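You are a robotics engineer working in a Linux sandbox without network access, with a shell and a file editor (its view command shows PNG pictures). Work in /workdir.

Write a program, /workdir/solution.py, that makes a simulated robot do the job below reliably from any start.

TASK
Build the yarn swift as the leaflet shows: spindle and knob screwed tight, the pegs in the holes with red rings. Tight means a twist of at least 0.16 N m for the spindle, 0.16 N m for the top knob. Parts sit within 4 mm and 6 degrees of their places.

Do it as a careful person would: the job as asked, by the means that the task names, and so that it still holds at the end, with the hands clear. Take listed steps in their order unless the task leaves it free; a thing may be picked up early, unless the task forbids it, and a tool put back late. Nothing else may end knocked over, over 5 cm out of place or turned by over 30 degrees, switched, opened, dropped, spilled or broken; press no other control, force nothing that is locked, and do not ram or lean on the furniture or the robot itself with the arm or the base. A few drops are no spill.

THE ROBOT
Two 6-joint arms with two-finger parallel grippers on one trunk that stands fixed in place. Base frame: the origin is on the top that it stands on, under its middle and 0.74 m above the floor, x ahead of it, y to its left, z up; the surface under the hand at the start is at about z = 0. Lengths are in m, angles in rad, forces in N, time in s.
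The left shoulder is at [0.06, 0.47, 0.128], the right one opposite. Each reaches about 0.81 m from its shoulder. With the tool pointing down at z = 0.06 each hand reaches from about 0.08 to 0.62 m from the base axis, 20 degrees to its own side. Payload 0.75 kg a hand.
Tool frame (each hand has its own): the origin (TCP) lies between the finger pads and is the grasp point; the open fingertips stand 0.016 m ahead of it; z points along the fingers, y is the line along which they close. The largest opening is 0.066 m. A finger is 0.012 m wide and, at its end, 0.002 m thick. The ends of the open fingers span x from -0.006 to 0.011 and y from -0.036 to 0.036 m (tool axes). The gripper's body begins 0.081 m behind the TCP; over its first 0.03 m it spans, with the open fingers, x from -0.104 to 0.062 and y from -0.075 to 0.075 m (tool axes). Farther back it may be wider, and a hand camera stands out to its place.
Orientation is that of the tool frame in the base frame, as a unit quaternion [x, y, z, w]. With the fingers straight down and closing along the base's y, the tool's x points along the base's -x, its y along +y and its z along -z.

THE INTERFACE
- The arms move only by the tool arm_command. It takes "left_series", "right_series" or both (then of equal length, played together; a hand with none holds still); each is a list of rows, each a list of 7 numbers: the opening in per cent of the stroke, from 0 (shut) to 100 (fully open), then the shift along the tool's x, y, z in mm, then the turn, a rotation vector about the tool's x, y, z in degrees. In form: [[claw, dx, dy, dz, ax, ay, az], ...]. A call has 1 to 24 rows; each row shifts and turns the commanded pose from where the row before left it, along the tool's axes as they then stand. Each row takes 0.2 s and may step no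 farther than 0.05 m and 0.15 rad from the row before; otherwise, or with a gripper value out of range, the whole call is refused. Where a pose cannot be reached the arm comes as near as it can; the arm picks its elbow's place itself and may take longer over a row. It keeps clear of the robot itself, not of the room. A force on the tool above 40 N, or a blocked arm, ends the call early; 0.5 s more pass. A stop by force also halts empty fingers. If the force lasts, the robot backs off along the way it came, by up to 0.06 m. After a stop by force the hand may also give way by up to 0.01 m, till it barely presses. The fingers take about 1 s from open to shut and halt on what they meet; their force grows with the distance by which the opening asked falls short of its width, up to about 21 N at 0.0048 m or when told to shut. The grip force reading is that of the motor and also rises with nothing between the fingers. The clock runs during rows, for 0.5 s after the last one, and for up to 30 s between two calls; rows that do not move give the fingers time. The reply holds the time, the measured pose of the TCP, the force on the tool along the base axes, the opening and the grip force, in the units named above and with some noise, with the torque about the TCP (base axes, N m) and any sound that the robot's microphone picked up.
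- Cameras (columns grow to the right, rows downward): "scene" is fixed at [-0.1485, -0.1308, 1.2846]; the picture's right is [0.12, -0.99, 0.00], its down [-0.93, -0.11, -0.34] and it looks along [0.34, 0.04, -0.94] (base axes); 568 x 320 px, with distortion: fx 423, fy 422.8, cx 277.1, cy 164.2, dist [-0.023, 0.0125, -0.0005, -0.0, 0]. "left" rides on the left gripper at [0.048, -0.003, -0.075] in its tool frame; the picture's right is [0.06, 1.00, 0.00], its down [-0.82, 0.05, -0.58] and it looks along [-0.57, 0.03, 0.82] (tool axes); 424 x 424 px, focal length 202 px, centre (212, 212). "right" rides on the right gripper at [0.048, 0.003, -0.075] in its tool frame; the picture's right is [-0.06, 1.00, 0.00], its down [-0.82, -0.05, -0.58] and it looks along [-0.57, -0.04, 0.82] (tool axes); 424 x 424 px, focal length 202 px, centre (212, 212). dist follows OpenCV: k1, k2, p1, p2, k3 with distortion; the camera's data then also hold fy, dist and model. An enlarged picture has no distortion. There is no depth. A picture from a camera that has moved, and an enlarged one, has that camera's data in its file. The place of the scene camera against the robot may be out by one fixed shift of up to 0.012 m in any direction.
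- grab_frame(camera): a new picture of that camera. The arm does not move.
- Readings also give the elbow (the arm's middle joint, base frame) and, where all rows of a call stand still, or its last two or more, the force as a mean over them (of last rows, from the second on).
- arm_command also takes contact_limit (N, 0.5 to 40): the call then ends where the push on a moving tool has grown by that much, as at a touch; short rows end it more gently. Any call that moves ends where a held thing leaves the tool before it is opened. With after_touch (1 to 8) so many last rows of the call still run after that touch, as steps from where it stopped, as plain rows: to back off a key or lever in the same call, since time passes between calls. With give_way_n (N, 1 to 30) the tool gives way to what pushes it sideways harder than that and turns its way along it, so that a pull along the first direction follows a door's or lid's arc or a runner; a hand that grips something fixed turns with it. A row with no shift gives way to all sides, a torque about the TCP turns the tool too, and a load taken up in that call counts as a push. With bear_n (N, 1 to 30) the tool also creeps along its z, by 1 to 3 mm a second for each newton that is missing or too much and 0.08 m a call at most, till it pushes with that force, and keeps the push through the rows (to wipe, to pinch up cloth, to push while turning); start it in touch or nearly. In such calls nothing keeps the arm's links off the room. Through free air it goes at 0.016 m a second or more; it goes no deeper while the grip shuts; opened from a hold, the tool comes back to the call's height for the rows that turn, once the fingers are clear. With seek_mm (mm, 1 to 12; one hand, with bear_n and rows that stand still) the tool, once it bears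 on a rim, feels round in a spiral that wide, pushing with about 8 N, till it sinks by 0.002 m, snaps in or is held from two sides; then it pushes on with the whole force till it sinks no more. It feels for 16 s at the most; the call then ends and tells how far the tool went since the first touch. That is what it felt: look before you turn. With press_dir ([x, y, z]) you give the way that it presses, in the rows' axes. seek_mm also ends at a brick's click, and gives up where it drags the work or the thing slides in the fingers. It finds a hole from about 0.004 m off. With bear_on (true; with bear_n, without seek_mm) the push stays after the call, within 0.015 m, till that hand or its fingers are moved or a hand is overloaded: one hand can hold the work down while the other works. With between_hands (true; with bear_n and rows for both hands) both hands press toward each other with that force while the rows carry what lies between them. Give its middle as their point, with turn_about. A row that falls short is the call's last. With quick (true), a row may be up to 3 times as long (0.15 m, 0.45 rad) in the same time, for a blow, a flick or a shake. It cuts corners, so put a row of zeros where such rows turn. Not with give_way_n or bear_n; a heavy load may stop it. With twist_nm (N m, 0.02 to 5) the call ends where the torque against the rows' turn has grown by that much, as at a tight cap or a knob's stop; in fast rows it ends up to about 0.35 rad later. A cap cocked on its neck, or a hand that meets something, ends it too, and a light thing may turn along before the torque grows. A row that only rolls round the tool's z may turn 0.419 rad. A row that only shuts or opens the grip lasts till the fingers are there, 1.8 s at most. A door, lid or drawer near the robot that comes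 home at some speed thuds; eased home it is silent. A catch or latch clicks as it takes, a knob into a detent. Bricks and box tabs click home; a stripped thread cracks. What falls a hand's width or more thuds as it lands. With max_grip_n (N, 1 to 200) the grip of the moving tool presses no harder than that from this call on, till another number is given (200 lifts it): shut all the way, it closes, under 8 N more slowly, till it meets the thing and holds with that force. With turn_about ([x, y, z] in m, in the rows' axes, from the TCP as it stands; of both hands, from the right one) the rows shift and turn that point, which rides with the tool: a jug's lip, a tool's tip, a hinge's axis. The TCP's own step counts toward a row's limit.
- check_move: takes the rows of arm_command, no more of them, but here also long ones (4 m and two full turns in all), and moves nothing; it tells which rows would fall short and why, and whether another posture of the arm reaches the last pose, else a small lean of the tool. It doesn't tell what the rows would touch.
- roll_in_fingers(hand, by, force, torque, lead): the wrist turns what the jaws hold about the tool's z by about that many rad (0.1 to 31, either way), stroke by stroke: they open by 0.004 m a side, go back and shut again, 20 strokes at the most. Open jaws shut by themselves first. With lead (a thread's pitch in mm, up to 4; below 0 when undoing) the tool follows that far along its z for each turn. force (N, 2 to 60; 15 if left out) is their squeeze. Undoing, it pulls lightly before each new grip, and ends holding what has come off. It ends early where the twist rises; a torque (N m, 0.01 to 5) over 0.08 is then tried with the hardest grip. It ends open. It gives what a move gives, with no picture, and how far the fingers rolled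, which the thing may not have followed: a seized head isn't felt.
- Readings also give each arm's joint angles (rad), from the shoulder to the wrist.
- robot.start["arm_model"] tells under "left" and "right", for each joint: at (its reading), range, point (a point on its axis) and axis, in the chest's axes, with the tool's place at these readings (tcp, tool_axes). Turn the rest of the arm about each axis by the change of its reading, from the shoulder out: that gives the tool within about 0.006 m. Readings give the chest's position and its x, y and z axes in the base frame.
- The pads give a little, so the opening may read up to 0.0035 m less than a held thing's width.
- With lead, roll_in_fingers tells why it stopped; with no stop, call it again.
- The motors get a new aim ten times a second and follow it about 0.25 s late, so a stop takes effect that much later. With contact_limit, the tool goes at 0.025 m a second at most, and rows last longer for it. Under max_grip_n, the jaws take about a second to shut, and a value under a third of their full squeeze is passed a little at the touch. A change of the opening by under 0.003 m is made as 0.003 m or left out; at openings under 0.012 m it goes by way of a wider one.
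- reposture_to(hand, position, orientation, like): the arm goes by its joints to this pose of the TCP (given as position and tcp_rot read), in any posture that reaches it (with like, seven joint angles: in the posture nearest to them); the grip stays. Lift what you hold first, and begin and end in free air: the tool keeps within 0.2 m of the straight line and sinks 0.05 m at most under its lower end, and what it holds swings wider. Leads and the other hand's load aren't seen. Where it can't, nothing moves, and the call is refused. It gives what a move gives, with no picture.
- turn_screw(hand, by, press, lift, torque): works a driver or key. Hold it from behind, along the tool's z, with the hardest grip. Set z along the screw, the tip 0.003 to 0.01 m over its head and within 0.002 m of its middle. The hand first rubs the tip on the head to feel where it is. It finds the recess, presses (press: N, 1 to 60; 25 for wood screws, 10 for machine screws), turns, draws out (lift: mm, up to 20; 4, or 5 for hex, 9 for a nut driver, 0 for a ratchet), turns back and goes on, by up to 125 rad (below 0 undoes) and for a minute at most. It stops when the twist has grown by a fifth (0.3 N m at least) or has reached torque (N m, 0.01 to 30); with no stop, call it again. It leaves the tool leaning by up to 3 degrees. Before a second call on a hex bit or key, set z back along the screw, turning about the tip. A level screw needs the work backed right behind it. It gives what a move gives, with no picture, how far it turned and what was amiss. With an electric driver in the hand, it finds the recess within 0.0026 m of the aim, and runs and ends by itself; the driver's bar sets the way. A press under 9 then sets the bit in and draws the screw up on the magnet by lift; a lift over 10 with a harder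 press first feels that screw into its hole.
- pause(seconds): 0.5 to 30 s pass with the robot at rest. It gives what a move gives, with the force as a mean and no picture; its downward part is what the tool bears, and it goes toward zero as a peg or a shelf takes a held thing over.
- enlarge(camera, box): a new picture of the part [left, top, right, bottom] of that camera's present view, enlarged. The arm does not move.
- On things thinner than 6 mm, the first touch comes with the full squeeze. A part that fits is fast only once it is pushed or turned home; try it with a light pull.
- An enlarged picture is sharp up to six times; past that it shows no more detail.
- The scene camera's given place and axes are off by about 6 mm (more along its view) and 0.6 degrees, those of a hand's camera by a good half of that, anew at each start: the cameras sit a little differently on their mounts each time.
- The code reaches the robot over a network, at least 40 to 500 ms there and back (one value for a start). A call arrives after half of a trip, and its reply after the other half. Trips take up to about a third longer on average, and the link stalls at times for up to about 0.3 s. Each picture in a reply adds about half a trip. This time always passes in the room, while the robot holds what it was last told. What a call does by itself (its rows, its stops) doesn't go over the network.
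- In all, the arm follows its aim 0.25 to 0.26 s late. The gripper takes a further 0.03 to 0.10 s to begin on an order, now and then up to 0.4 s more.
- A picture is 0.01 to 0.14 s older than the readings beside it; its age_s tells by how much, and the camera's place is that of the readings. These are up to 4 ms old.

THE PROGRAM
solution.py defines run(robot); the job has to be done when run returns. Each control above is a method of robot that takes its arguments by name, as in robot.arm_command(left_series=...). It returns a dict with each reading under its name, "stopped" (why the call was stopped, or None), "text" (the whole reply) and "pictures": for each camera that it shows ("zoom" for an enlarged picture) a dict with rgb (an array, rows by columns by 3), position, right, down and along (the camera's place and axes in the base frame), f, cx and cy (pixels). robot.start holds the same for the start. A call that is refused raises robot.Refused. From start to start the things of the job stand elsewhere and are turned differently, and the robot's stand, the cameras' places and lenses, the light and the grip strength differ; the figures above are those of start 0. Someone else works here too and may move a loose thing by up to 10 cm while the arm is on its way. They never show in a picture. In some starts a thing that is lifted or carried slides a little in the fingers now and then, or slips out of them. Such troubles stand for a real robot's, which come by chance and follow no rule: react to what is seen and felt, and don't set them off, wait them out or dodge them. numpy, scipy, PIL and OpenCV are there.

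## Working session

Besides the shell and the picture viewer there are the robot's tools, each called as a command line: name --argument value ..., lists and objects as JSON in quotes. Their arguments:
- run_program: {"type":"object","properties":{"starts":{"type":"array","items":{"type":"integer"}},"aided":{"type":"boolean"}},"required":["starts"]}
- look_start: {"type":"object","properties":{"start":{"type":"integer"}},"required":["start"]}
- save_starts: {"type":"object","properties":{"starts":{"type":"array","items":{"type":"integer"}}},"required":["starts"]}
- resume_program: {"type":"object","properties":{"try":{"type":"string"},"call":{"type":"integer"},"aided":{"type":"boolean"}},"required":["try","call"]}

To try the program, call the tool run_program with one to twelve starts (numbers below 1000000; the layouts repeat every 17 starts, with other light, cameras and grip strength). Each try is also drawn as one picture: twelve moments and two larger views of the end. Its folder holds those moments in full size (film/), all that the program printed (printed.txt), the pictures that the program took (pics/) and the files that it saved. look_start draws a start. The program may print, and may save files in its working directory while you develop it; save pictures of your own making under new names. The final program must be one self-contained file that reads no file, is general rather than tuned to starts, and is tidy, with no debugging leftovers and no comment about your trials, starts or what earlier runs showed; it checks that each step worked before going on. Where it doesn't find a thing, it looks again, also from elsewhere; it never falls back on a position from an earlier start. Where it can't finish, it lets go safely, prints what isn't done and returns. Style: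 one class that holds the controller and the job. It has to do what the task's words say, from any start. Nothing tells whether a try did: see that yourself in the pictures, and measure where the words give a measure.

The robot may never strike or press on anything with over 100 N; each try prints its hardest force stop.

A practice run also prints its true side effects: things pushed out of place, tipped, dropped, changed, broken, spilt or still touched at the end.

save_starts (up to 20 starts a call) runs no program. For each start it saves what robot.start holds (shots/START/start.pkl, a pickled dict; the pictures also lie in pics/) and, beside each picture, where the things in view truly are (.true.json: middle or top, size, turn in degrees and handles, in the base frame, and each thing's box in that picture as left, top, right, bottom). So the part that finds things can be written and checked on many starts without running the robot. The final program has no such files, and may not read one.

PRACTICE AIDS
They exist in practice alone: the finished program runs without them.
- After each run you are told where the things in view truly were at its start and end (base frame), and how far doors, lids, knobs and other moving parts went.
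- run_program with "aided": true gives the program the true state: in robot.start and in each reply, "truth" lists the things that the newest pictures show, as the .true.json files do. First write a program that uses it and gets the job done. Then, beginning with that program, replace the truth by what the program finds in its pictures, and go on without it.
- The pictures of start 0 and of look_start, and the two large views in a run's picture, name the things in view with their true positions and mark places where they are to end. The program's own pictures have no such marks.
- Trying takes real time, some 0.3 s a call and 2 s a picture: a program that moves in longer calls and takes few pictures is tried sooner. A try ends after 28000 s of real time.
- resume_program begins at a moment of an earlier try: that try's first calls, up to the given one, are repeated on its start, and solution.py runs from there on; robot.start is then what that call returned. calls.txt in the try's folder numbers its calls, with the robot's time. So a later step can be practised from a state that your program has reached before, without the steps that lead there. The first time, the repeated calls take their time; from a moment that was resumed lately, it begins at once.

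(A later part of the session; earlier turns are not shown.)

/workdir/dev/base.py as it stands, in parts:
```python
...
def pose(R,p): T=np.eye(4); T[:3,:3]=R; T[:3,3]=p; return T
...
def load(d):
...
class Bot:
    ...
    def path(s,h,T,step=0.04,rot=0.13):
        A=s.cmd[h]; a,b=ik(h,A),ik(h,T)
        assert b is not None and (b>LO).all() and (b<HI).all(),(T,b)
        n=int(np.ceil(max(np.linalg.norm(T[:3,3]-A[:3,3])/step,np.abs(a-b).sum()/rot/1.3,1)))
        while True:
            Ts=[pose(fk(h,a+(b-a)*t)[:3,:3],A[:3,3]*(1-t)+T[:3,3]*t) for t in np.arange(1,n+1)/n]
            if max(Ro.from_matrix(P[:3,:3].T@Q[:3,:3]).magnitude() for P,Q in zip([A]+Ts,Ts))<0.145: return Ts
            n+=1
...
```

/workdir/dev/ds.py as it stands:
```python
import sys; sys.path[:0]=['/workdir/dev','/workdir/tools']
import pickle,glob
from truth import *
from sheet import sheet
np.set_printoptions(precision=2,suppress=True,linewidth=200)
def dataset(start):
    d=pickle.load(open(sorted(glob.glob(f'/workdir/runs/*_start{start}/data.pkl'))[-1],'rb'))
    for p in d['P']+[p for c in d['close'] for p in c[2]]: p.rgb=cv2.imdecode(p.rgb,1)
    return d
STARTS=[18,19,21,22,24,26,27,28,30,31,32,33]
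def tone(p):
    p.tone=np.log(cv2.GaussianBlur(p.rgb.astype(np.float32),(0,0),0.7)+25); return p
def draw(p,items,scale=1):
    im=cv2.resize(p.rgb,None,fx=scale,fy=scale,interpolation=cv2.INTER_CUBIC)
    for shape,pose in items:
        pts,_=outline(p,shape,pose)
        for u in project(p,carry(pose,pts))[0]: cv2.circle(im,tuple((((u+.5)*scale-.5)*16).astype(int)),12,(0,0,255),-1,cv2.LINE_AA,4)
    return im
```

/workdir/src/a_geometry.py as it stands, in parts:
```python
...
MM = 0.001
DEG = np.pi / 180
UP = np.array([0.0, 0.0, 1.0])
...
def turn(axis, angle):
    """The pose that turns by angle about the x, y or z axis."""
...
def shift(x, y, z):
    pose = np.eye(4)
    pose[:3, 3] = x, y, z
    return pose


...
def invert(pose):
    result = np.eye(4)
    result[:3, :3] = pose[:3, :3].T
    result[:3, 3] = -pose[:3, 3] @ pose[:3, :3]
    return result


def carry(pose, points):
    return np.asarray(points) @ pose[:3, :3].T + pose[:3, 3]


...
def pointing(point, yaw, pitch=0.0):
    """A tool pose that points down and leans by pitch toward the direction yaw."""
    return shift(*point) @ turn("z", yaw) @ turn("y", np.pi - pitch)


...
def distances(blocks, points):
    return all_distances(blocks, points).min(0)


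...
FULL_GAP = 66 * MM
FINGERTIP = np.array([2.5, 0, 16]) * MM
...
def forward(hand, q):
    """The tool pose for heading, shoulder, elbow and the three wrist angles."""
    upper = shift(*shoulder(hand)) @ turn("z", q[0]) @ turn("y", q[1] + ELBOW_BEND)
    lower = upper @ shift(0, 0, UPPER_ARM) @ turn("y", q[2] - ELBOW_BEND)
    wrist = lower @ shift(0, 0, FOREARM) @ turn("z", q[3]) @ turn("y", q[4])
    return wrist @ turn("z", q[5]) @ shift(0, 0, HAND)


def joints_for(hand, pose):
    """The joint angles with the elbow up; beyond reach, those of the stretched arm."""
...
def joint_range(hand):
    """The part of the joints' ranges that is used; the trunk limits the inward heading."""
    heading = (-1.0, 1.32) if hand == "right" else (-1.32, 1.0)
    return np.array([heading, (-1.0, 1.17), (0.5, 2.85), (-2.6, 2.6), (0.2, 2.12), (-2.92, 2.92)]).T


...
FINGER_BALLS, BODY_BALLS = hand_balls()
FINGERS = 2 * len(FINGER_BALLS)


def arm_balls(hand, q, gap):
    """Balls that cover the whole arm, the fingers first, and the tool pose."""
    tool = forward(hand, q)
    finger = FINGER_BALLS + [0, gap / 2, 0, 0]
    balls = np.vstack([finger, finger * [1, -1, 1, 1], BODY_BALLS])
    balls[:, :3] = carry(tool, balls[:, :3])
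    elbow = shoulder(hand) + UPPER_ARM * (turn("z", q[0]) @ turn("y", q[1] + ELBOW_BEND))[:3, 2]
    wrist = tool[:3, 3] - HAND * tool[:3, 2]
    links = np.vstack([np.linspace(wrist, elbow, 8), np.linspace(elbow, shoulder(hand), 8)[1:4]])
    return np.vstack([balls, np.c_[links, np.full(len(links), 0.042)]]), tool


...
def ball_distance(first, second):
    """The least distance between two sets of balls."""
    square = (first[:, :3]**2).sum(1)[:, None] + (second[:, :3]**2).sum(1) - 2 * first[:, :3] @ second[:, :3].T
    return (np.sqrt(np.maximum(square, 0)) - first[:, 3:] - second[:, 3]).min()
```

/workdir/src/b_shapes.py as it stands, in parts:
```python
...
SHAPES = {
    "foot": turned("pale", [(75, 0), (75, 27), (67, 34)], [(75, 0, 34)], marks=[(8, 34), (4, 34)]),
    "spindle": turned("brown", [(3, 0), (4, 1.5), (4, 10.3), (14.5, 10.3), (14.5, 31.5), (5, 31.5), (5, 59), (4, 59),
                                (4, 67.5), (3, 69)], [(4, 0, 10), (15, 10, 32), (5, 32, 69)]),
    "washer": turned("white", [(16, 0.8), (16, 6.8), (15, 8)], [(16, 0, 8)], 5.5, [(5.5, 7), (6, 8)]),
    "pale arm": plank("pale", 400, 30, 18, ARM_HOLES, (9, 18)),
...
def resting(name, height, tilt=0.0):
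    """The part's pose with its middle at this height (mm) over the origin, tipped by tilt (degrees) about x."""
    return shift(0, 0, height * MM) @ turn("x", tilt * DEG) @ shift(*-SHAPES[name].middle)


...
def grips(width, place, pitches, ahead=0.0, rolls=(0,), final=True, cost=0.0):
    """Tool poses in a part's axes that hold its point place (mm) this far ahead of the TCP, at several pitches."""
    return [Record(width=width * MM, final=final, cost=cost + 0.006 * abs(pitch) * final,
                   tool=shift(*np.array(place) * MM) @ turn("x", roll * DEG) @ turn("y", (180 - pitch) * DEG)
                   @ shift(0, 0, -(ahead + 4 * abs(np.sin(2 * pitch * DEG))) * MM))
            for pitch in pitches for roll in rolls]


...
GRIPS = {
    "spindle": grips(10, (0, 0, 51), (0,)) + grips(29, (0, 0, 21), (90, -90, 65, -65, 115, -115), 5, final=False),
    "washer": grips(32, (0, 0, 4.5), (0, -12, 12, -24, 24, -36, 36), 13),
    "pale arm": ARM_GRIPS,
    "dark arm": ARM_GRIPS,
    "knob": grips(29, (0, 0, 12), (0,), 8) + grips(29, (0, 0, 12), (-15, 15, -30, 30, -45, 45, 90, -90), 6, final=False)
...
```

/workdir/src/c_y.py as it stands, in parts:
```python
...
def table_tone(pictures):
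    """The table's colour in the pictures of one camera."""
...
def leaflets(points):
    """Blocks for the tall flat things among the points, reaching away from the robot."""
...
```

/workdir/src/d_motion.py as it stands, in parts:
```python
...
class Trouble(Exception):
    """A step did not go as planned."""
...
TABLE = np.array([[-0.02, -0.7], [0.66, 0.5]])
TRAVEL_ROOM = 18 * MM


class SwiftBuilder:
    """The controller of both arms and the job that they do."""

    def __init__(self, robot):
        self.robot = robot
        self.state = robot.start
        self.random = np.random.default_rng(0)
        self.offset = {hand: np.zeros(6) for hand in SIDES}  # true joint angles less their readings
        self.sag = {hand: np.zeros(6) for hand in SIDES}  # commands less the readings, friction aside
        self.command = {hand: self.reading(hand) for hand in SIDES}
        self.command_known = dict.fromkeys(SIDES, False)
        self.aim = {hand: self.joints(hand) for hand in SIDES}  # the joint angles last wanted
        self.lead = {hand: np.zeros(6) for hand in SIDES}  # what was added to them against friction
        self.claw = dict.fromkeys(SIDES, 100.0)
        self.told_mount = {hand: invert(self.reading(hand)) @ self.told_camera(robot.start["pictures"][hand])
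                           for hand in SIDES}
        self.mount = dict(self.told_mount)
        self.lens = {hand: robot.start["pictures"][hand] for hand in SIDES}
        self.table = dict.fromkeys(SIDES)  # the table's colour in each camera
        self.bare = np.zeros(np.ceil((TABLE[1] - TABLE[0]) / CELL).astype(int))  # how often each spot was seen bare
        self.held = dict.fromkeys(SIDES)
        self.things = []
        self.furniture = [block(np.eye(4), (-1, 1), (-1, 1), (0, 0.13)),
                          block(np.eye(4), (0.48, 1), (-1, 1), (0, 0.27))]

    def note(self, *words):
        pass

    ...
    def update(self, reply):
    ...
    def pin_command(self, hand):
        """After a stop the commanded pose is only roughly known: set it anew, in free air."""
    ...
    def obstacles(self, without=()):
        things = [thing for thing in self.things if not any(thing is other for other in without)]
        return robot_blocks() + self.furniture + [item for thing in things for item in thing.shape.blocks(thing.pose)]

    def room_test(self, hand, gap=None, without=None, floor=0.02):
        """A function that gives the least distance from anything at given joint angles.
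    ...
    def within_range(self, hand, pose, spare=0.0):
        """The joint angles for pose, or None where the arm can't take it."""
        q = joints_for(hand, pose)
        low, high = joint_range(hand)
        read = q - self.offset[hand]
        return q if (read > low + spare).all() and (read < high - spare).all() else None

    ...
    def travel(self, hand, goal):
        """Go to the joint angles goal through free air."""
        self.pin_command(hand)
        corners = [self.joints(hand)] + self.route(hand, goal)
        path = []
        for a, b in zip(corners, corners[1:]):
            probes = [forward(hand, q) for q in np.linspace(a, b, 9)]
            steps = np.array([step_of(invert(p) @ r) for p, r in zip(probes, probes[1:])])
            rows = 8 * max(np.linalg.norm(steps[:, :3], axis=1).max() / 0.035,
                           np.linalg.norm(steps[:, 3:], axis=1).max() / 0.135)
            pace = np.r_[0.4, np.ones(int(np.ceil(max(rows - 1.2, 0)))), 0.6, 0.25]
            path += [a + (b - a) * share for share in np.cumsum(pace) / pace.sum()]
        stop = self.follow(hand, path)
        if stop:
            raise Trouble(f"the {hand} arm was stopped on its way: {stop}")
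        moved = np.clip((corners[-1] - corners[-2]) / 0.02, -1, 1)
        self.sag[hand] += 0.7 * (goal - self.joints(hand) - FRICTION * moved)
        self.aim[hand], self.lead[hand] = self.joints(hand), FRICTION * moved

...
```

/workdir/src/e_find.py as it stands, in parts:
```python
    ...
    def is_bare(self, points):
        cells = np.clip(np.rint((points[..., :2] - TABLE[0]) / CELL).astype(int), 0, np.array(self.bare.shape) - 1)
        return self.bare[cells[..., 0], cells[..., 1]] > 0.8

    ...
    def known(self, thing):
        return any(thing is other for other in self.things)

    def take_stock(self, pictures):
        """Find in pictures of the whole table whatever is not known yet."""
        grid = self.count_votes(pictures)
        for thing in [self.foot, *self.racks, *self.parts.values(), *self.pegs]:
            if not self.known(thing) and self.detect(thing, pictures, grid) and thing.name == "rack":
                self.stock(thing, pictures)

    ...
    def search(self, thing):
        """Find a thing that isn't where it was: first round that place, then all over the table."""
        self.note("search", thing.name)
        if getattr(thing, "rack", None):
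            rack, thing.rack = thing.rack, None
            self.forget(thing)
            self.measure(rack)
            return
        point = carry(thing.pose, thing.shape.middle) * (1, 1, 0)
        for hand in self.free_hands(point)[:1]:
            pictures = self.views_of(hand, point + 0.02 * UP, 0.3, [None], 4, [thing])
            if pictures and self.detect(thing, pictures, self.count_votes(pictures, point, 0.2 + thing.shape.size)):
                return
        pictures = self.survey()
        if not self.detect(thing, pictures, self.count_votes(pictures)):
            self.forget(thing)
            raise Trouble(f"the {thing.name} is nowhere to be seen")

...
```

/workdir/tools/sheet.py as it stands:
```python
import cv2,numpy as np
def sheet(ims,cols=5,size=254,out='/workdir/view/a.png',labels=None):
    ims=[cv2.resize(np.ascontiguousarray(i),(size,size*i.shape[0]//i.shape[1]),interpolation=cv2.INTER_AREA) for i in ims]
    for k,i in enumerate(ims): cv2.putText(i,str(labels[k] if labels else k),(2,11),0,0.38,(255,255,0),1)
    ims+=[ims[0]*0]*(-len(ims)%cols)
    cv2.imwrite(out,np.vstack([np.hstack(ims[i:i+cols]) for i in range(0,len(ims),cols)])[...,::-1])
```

```bash
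cd /workdir; python - <<'E'
s=open('src/b_shapes.py').read()
s=s.replace("@ shift(0, 0, -(ahead + 4 * abs(np.sin(2 * pitch * DEG))) * MM))","@ shift(-FINGERTIP[0] * (pitch != 0), 0, -(ahead + 4 * abs(np.sin(2 * pitch * DEG))) * MM))")
open('src/b_shapes.py','w').write(s)
s=open('src/a_geometry.py').read()
s=s.replace('''def arm_balls(hand, q, gap):
    """Balls that cover the whole arm, the fingers first, and the tool pose."""
    tool = forward(hand, q)
    finger = FINGER_BALLS + [0, gap / 2, 0, 0]
    balls = np.vstack([finger, finger * [1, -1, 1, 1], BODY_BALLS])
    balls[:, :3] = carry(tool, balls[:, :3])
''','''def tool_balls(tool, gap):
    finger = FINGER_BALLS + [0, gap / 2, 0, 0]
    balls = np.vstack([finger, finger * [1, -1, 1, 1], BODY_BALLS])
    return np.c_[carry(tool, balls[:, :3]), balls[:, 3]]


def arm_balls(hand, q, gap):
    """Balls that cover the whole arm, and the tool pose."""
    tool = forward(hand, q)
''').replace("np.vstack([balls, np.c_[links,","np.vstack([tool_balls(tool, gap), np.c_[links,").replace("FINGERS = 2 * len(FINGER_BALLS)\n","")
open('src/a_geometry.py','w').write(s)
s=open('src/d_motion.py').read()
s=s.replace('''        self.things = []
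''','''        self.foot = new_thing("foot")
        self.racks = [new_thing("rack") for _ in range(2)]
        self.parts = {name: new_thing(name) for name in ("pale arm", "dark arm", "spindle", "knob", "washer")}
        self.pegs = [new_thing("peg") for _ in range(4)]
        self.things = []  # those whose place is known
        self.swift = []  # those that are built in, in their order
''')
s=s.replace('''class SwiftBuilder:''','''def new_thing(name):
    return Record(name=name, shape=SHAPES[name], pose=None, in_tool=None, grip=None, rack=None)


class SwiftBuilder:''')
s=s.replace('TRAVEL_ROOM = 18 * MM','''TRAVEL_ROOM = 18 * MM
OPENING = 16 * MM  # how much wider than a part the fingers are opened
STANDOFF = 60 * MM  # how far from a part the hand stops for a last look
HOVER = 40 * MM  # and how high over its place''')
s=s.replace('''        self.pin_command(hand)
        corners''','''        if goal is None or self.room_test(hand, floor=0)(goal) < MM:
            raise Trouble(f"the {hand} arm can't get to its goal")
        self.pin_command(hand)
        corners''')
open('src/d_motion.py','w').write(s)
s=open('src/e_find.py').read()
s=s.replace('getattr(thing, "rack", None)','thing.rack')
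open('src/e_find.py','w').write(s)
E
cat > src/f_plan.py <<'E'

    # ---- planning

    def posture_cost(self, hand, tool):
        """How awkward the tool pose is for the arm; infinite out of its range."""
        q = self.within_range(hand, tool, 0.01)
        if q is None:
            return np.inf
        low, high = joint_range(hand) + self.offset[hand]
        return 0.4 * np.exp(-np.minimum(q - low, high - q) / 0.08).sum() + 0.1 * abs(q[3]) + 0.03 * abs(q[5])

    def best_grasp(self, hand, thing, pose, grip, rise, screwing=False):
        """The best way for this hand to have this grip on the thing at pose and to lift it by rise, or None."""
        options = []
        for spin in np.arange(0, 360, 15 if thing.shape.round else 180) * DEG:
            tool = pose @ turn("z", spin) @ grip.tool
            cost = grip.cost + 0.5 * (1 + tool[2, 2]) + self.posture_cost(hand, tool)
            if screwing and cost < np.inf:
                cost += abs(joints_for(hand, tool)[5] + STROKE / 2)
            options.append((cost, spin, tool))
        floor = min(carry(pose, thing.shape.skin)[:, 2].min(), 5 * MM) - 6 * MM
        best, room = None, None
        for cost, spin, tool in sorted(options, key=lambda option: option[0]):
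            if cost >= (best.cost if best else np.inf):
                break
            room = room or self.room_test(hand, grip.width + OPENING, thing, floor)
            stations = [tool, shift(0, 0, rise) @ tool, tool @ shift(0, 0, -STANDOFF), tool @ shift(0, 0, -STANDOFF / 2)]
            least = np.inf
            for station in stations:
                q = self.within_range(hand, station, 0.01)
                least = -1 if q is None or least < 3 * MM else min(least, room(q))
            if least >= 3 * MM:
                tips = tool_balls(tool, grip.width + OPENING)[:, :3]
                cost += 4 * MM / least + 0.3 * (~self.is_bare(tips[tips[:, 2] < 13 * MM])).sum()
                if not best or cost < best.cost:
                    best = Record(cost=cost, hand=hand, grip=grip, spin=turn("z", spin))
        return best

    def grasps(self, thing, pose, rise=35 * MM, final=False):
        screwing = final and thing.name in ("spindle", "knob")
        found = [self.best_grasp(hand, thing, pose, grip, rise, screwing)
                 for hand in SIDES for grip in GRIPS[thing.name] if grip.final or not final]
        return sorted(filter(None, found), key=lambda grasp: grasp.cost)

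    def meeting(self, thing, pick, put):
        """Where one hand can pass the thing to the other: the giver's joint angles and the taker's spin, or None."""
        def sweep(tool, width):
            return np.vstack([tool_balls(tool, width)] + [tool_balls(tool @ shift(0, 0, -back), width + OPENING)
                                                          for back in (0, 0.015, 0.03, 0.05)])

        giving = sweep(pick.grip.tool, pick.grip.width)
        spins = [turn("z", spin * DEG) for spin in range(0, 360, 45 if thing.shape.round else 180)]
        spins = [(spin, ball_distance(giving, sweep(spin @ put.grip.tool, put.grip.width))) for spin in spins]
        spins = [(spin, room) for spin, room in spins if room > 2 * MM]
        random, options = np.random.default_rng(0), []
        for _ in range(1500 * bool(spins)):
            *point, yaw, pitch, roll = random.uniform((0.22, -0.15, 0.17, -np.pi, 0, -np.pi), (0.4, 0.15, 0.27, np.pi, 1.6, np.pi))
            giver = pointing(point, yaw, pitch) @ turn("z", roll)
            cost = self.posture_cost(pick.hand, giver) + self.posture_cost(pick.hand, giver @ shift(0, 0, -STANDOFF))
            for spin, room in spins if cost < np.inf else ():
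                taker = giver @ invert(pick.grip.tool) @ spin @ put.grip.tool
                more = self.posture_cost(put.hand, taker) + self.posture_cost(put.hand, taker @ shift(0, 0, -STANDOFF))
                options.append((cost + more + 3 * MM / room + giver[2, 2] + taker[2, 2] + 3 * point[2], giver, taker, spin))
        blocks = self.obstacles([thing])
        for cost, giver, taker, spin in sorted(options, key=lambda option: option[0])[:40]:
            arms = [(hand, joints_for(hand, tool @ shift(0, 0, -back)))
                    for hand, tool in ((pick.hand, giver), (put.hand, taker)) for back in (0, STANDOFF)]
            first, second = (arm_balls(*arms[index], FULL_GAP)[0][-14:] for index in (0, 2))
            skin = carry(giver @ invert(pick.grip.tool), thing.shape.skin)
            if cost < np.inf and min(self.room_test(hand, FULL_GAP, thing)(q) for hand, q in arms) > 0.025 \
                    and min(ball_distance(first, second), distances(blocks, skin).min(), skin[:, 2].min() - 0.03) > 0.025:
                return Record(q=arms[0][1], spin=spin)
        return None

    def best_way(self, thing, picks, puts):
        """The best pair of a pick and a put, by one hand or with a handover, or None."""
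        pairs = [(pick.cost + put.cost + 1.5 * (pick.hand != put.hand), pick, put) for pick in picks for put in puts
                 if pick.hand != put.hand and thing.name != "washer" or pick.hand == put.hand and pick.grip is put.grip]
        for index, (cost, pick, put) in enumerate(sorted(pairs, key=lambda pair: pair[0])):
            meeting = self.meeting(thing, pick, put) if pick.hand != put.hand and index < 30 else None
            if meeting or pick.hand == put.hand:
                return Record(cost=cost, pick=pick, put=put, meeting=meeting)
        return None

    def free_spots(self, thing):
        """Poses in which the thing could lie on the bare table, the nearest first."""
        shape = thing.shape
        rest = resting(thing.name, *{"spindle": (14.5, 90), "peg": (9, 88)}.get(thing.name, (shape.middle[2] / MM,)))
        skin = carry(rest, shape.skin)
        round_it = np.vstack([skin + [x, y, 0] for x in (-0.02, 0, 0.02) for y in (-0.02, 0, 0.02)])
        blocks, spots = self.obstacles([thing]), []
        yaws = range(0, 1 if thing.name in ("washer", "knob") else 180, 15)
        for x, y, yaw in itertools.product(np.arange(0.14, 0.5, 0.02), np.arange(-0.56, 0.44, 0.02), yaws):
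            place = shift(x, y, 0) @ turn("z", yaw * DEG)
            if self.is_bare(place[:3, 3]) and self.is_bare(carry(place, round_it)).all():
                room = distances(blocks, carry(place, skin)).min()
                if room > 0.025:
                    far = np.linalg.norm(place[:2, 3] - thing.pose[:2, 3]) + np.linalg.norm(place[:2, 3] - self.foot.pose[:2, 3])
                    spots.append((far + 0.008 / room, place @ rest))
        spots = sorted(spots, key=lambda spot: spot[0])
        while spots:
            yield spots[0][1]
            spots = [spot for spot in spots if np.linalg.norm(spot[1][:2] - spots[0][1][:2]) > 0.05]

    def cross_yaw(self):
        """The way to lay the pale arm so that both arms lie clear and every part can be brought to its place."""
        arms = [self.parts["pale arm"], self.parts["dark arm"]]
        blocks, options = self.obstacles([self.foot, *self.parts.values()]), []
        for yaw in np.arange(0, 180, 4) * DEG:
            seats = [shift(*self.foot.pose[:3, 3]) @ turn("z", yaw) @ SEATS[arm.name].place for arm in arms]
            skin = np.vstack([carry(seat, arms[0].shape.skin) for seat in seats])
            room = min(distances(blocks, skin + height * UP).min() for height in (0, 0.03, 0.06))
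            if room > 6 * MM:
                options.append((0.03 / min(room, 0.06), yaw, seats))
        best = (np.inf, None)
        picks = [self.grasps(arm, arm.pose) if self.known(arm) else [] for arm in arms]
        for cost, yaw, seats in sorted(options, key=lambda option: option[0])[:24]:
            for arm, seat, own in zip(arms, seats, picks):
                puts = self.grasps(arm, seat, SEATS[arm.name].depth + HOVER, True)
                direct = [put.cost for put in puts if any(pick.hand == put.hand and pick.grip is put.grip for pick in own)]
                cost += min(direct + [put.cost + 2 for put in puts] + [100])
            for seat, side in itertools.product(seats, (-1, 1)):
                hole = seat @ shift(side * 0.15, 0, 0) @ SEATS["peg"].place
                if cost < best[0]:
                    cost += 0.5 * min([put.cost for put in self.grasps(self.pegs[0], hole, 16 * MM + HOVER, True)] + [20])
            best = min(best, (cost, yaw), key=lambda item: item[0])
        self.note("cross", best)
        return best
E
python - <<'E'
s=open('/workdir/src/b_shapes.py').read()
s+='''

def seat(height, depth, nose=0.0, yaw=0.0):
    """Where a part sits on the foot (a peg: on its hole), how deep it goes on, and how high its leading end is; in mm."""
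    return Record(place=shift(0, 0, height * MM) @ turn("z", yaw), depth=depth * MM, nose=nose * MM * UP)


SEATS = {"spindle": seat(24, 10), "washer": seat(56, 37), "pale arm": seat(64, 29), "dark arm": seat(64, 20, 9, np.pi / 2),
         "knob": seat(83, 10), "peg": seat(2, 16)}
STROKE = 5.2  # how far the wrist rolls in one stroke
'''
open('/workdir/src/b_shapes.py','w').write(s)
E
cat > /tmp/t7.py <<'E'
from dev.ds import *
import time
class R: start=pickle.load(open('/workdir/shots/0/start.pkl','rb'))
def fmt(g): return f'{g.hand[0]}{[i for v in GRIPS.values() for i,x in enumerate(v) if x is g.grip][0]}:{g.cost:.1f}'
for st in map(int,sys.argv[1:]):
    d=dataset(st); P=[tone(p) for p in d['P']]; b=SwiftBuilder(R); b.offset=d['offset']; b.mount=d['mount']; t0=time.time()
    for h in SIDES:
        tt=table_tone([p for p in P if p.hand==h])
        for p in P:
            if p.hand==h: p.table=tt
    b.furniture=leaflets(d['X']); b.take_stock(P); line=f'{st} L{st%17} stock {time.time()-t0:.0f}s n={len(b.things)}'; t0=time.time()
    c,yaw=b.cross_yaw(); line+=f' cross {c:.1f} {yaw and yaw/DEG} {time.time()-t0:.0f}s'
    F=shift(*b.foot.pose[:3,3])@turn('z',yaw or 0); b.foot.pose=F
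    for n in ('spindle','washer','pale arm','dark arm','knob'):
        t=b.parts[n]; t0=time.time()
        if not b.known(t): line+=f' | {n} unknown'; continue
        seat=F@SEATS[n].place; picks=b.grasps(t,t.pose); puts=b.grasps(t,seat,SEATS[n].depth+HOVER,True); w=b.best_way(t,picks,puts)
        line+=f' | {n[:4]} '+(f'{fmt(w.pick)}>{fmt(w.put)}' if w else f'NONE {len(picks)},{len(puts)}')
        if picks and puts and not w:
            for k,sp in zip(range(30),b.free_spots(t)):
                g=b.grasps(t,sp); w1=b.best_way(t,picks,g); w2=w1 and b.best_way(t,g,puts)
                if w2: line+=f' via#{k} {sp[:2,3]} {fmt(w1.pick)}>{fmt(w1.put)},{fmt(w2.pick)}>{fmt(w2.put)}'; break
        line+=f' {time.time()-t0:.0f}s'; t.pose=seat
    H=[b.grasps(b.pegs[0],F@SEATS[n].place@shift(s*.15,0,0)@SEATS['peg'].place,.056,True) for n in('pale arm','dark arm') for s in(-1,1)]
    line+=' | holes '+' '.join(fmt(h[0]) if h else 'NONE' for h in H)+' pegs '+' '.join(fmt(g[0]) if g else 'NONE' for p in b.pegs if b.known(p) for g in [b.grasps(p,p.pose)])
    print(line,flush=True)
E
(tools/py /tmp/t7.py 18 19 21 22 24 26 > /tmp/o1.txt 2>&1 &  sleep 1; tools/py /tmp/t7.py 27 28 30 32 33 31 > /tmp/o2.txt 2>&1; wait); cat /tmp/o1.txt /tmp/o2.txt
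```

```text
18 L1 stock 16s n=12 cross 1.2 128.0 20s | spin l1:0.5>r0:0.3 1s | wash r3:0.9>r3:0.6 0s | pale r0:0.3>r0:0.3 0s | dark r1:0.4>r1:0.5 0s | knob r0:0.4>r0:0.9 0s | holes r0:0.1 l1:0.3 r2:0.2 r0:0.2 pegs l0:0.1 l0:0.1 r0:0.1 r0:0.1
19 L2 stock 19s n=12 cross 3.3 4.0 16s | spin l2:0.5>r0:0.3 1s | wash NONE 0,9 1s | pale l15:0.5>r0:0.3 0s | dark r1:0.4>r1:0.6 0s | knob r0:0.4>r0:1.0 0s | holes r3:0.5 r0:0.1 r0:0.1 r0:0.2 pegs r0:0.1 l0:0.1 r0:0.1 r0:0.1
21 L4 stock 18s n=12 cross 1.6 172.0 6s | spin l1:0.5>r0:0.3 1s | wash l3:0.5>l3:0.9 0s | pale r0:0.3>r0:0.3 0s | dark r1:0.4>r1:0.6 0s | knob NONE 0,1 0s | holes r0:0.1 r4:0.6 r0:0.2 r0:0.1 pegs r0:0.1 r0:0.1 r1:0.5 l1:0.3
22 L5 stock 10s n=12 cross 1.2 128.0 10s | spin l1:0.5>r0:0.3 1s | wash l5:0.9>l5:0.9 1s | pale r0:0.3>r0:0.3 0s | dark r1:0.5>r1:0.5 0s | knob NONE 3,1 via#0 [ 0.18 -0.32] r1:0.5>r1:0.5,r0:0.4>r0:0.9 1s | holes r0:0.1 r1:0.3 r2:0.2 r0:0.1 pegs l0:0.1 l0:0.1 r0:0.1 r0:0.1
24 L7 stock 14s n=12 cross 1.6 8.0 9s | spin NONE 0,1 0s | wash l3:0.7>l3:0.8 1s | pale r0:0.3>r0:0.3 0s | dark r1:0.8>r1:0.6 0s | knob NONE 1,1 via#2 [ 0.32 -0.2 ] r1:1.2>r1:0.5,r0:0.4>r0:1.0 1s | holes r4:0.7 r0:0.1 r0:0.1 l1:0.4 pegs l0:0.1 l0:0.1 r0:0.1 r0:0.1
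26 L9 stock 11s n=12 cross 1.8 20.0 5s | spin NONE 0,1 0s | wash l4:0.9>l4:0.9 0s | pale r0:0.3>r0:0.3 0s | dark r1:0.5>r1:0.6 0s | knob r0:0.4>r0:1.2 0s | holes r4:0.6 r0:0.1 r0:0.1 l3:0.6 pegs l0:0.2 l0:0.1 r0:0.2 r0:0.1
27 L10 stock 12s n=12 cross 2.5 128.0 3s | spin NONE 0,0 0s | wash l1:0.6>l1:0.8 1s | pale r0:0.3>r0:0.5 0s | dark r1:0.4>r1:0.6 0s | knob NONE 4,0 0s | holes r0:0.1 l4:0.7 l0:0.1 r4:0.6 pegs l0:0.1 l0:0.1 r0:0.1 r0:0.1
28 L11 stock 11s n=12 cross 1.7 16.0 8s | spin l6:1.0>r0:0.5 1s | wash l1:0.5>l1:0.7 1s | pale r0:0.3>r0:0.3 0s | dark r1:0.4>r1:0.6 0s | knob NONE 0,1 0s | holes r4:0.6 r2:0.2 r0:0.1 l1:0.3 pegs l0:0.1 l0:0.1 r0:0.1 r0:0.1
30 L13 stock 13s n=12 cross 1.2 156.0 9s | spin NONE 0,1 0s | wash r2:0.9>r2:0.5 1s | pale r0:0.3>r0:0.3 0s | dark r1:0.4>r1:0.5 0s | knob r0:0.6>r0:1.0 0s | holes r0:0.1 r1:0.2 r0:0.1 r0:0.1 pegs r0:0.1 l0:0.1 r0:0.1 r0:0.1
32 L15 stock 24s n=12 cross 1.7 96.0 3s | spin l1:0.5>r0:0.3 1s | wash r5:1.0>r5:0.7 1s | pale r0:0.3>r0:0.3 0s | dark r1:0.3>r1:0.5 0s | knob r0:0.5>r0:1.0 0s | holes r0:0.1 r0:0.1 r0:0.1 r1:0.3 pegs r0:0.2 l0:0.1 r0:0.1 r0:0.1
33 L16 stock 10s n=12 cross 5.5 124.0 12s | spin l4:0.5>r0:0.3 1s | wash l4:0.7>l4:0.7 1s | pale NONE 0,6 0s | dark r1:0.4>r1:0.5 0s | knob r0:0.4>r0:0.9 0s | holes r0:0.1 l1:0.5 r2:0.2 r2:0.4 pegs l0:0.1 l0:0.1 r0:0.1 r0:0.1
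31 L14 stock 33s n=12 cross 3.8 8.0 5s | spin l2:1.3>r0:0.4 1s | wash l3:0.7>l3:0.8 1s | pale r0:0.3>r0:0.3 0s | dark NONE 0,5 0s | knob NONE 4,1 via#1 [ 0.14 -0.3 ] r4:0.6>r4:1.3,r0:0.5>r0:1.1 0s | holes r4:0.7 r0:0.1 r0:0.1 l1:0.4 pegs r0:0.1 r0:0.1 l0:0.1 l0:0.1
```

```bash
cd /workdir; cat >> dev/ds.py <<'E'
class R0: start=pickle.load(open('/workdir/shots/0/start.pkl','rb'))
def builder(st,fresh=False):
    b=SwiftBuilder(R0); f=f'/tmp/b{st}.pkl'
    if os.path.exists(f) and not fresh: restore(b,pickle.load(open(f,'rb'))); return b
    d=dataset(st); P=[tone(p) for p in d['P']]; b.offset=d['offset']; b.mount=d['mount']
    for h in SIDES:
        b.table[h]=table_tone([p for p in P if p.hand==h])
    for p in P: p.table=b.table[p.hand]
    b.furniture=leaflets(d['X']); b.take_stock(P); pickle.dump(snapshot(b),open(f,'wb')); return b
def fmt(g): return f'{g.hand[0]}{[i for v in GRIPS.values() for i,x in enumerate(v) if x is g.grip][0]}:{g.cost:.1f}'
def topview(b,extra=()):
    k=500; im=np.full((340,600,3),255,np.uint8); uv=lambda p:np.c_[(0.5-p[:,1])*k,(0.66-p[:,0])*k]
    bare=cv2.resize((b.bare>0.8).astype(np.uint8),None,fx=2,fy=2,interpolation=0)[::-1,::-1][:340,:600]; im[:bare.shape[0],:bare.shape[1]][bare>0]=(200,235,200)
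    col={'pale':(220,150,40),'brown':(100,50,0),'red':(255,0,0),'white':(0,0,255)}
    for t in sorted(b.things,key=lambda t:t.name=='peg'):
        cv2.polylines(im,[(cv2.convexHull(uv(carry(t.pose,t.shape.skin)).astype(np.float32))*8).astype(int)],True,(0,0,0) if t.name=='peg' else col[t.shape.colour],1,cv2.LINE_AA,3)
    return im
E
cat >> dev/truth.py <<'E'
def snapshot(b):
    A=[b.foot,*b.racks,*b.parts.values(),*b.pegs]; ix=lambda t:None if t is None else [i for i,u in enumerate(A) if u is t][0]
    d={k:v for k,v in vars(b).items() if k not in('robot','foot','racks','parts','pegs','things','swift','held','note','state') and not callable(v)}
    return d,[{k:(ix(v) if k=='rack' else v) for k,v in vars(t).items() if k!='shape'} for t in A],[ix(t) for t in b.things],[ix(t) for t in b.swift],{h:ix(t) for h,t in b.held.items()}
def restore(b,s):
    A=[b.foot,*b.racks,*b.parts.values(),*b.pegs]; vars(b).update(s[0])
    for t,v in zip(A,s[1]):
        vars(t).update(v); t.rack=None if v['rack'] is None else A[v['rack']]
        if t.grip: t.grip=min(GRIPS[t.name],key=lambda g:np.abs(g.tool-t.grip.tool).sum())
    b.things=[A[i] for i in s[2]]; b.swift=[A[i] for i in s[3]]; b.held={h:None if i is None else A[i] for h,i in s[4].items()}
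E
cat > /tmp/t8.py <<'E'
from dev.ds import *
for st in map(int,sys.argv[1:]): builder(st,True)
E
(tools/py /tmp/t8.py 18 19 21 22 24 26 &  sleep 1; tools/py /tmp/t8.py 27 28 30 32 33 31; wait); tools/py -c "
from dev.ds import *
S=[19,21,24,26,27,28,30,31,33]; sheet([topview(builder(s)) for s in S],3,600,labels=['L%d'%(s%17) for s in S])"
```

```text
(no output)
```

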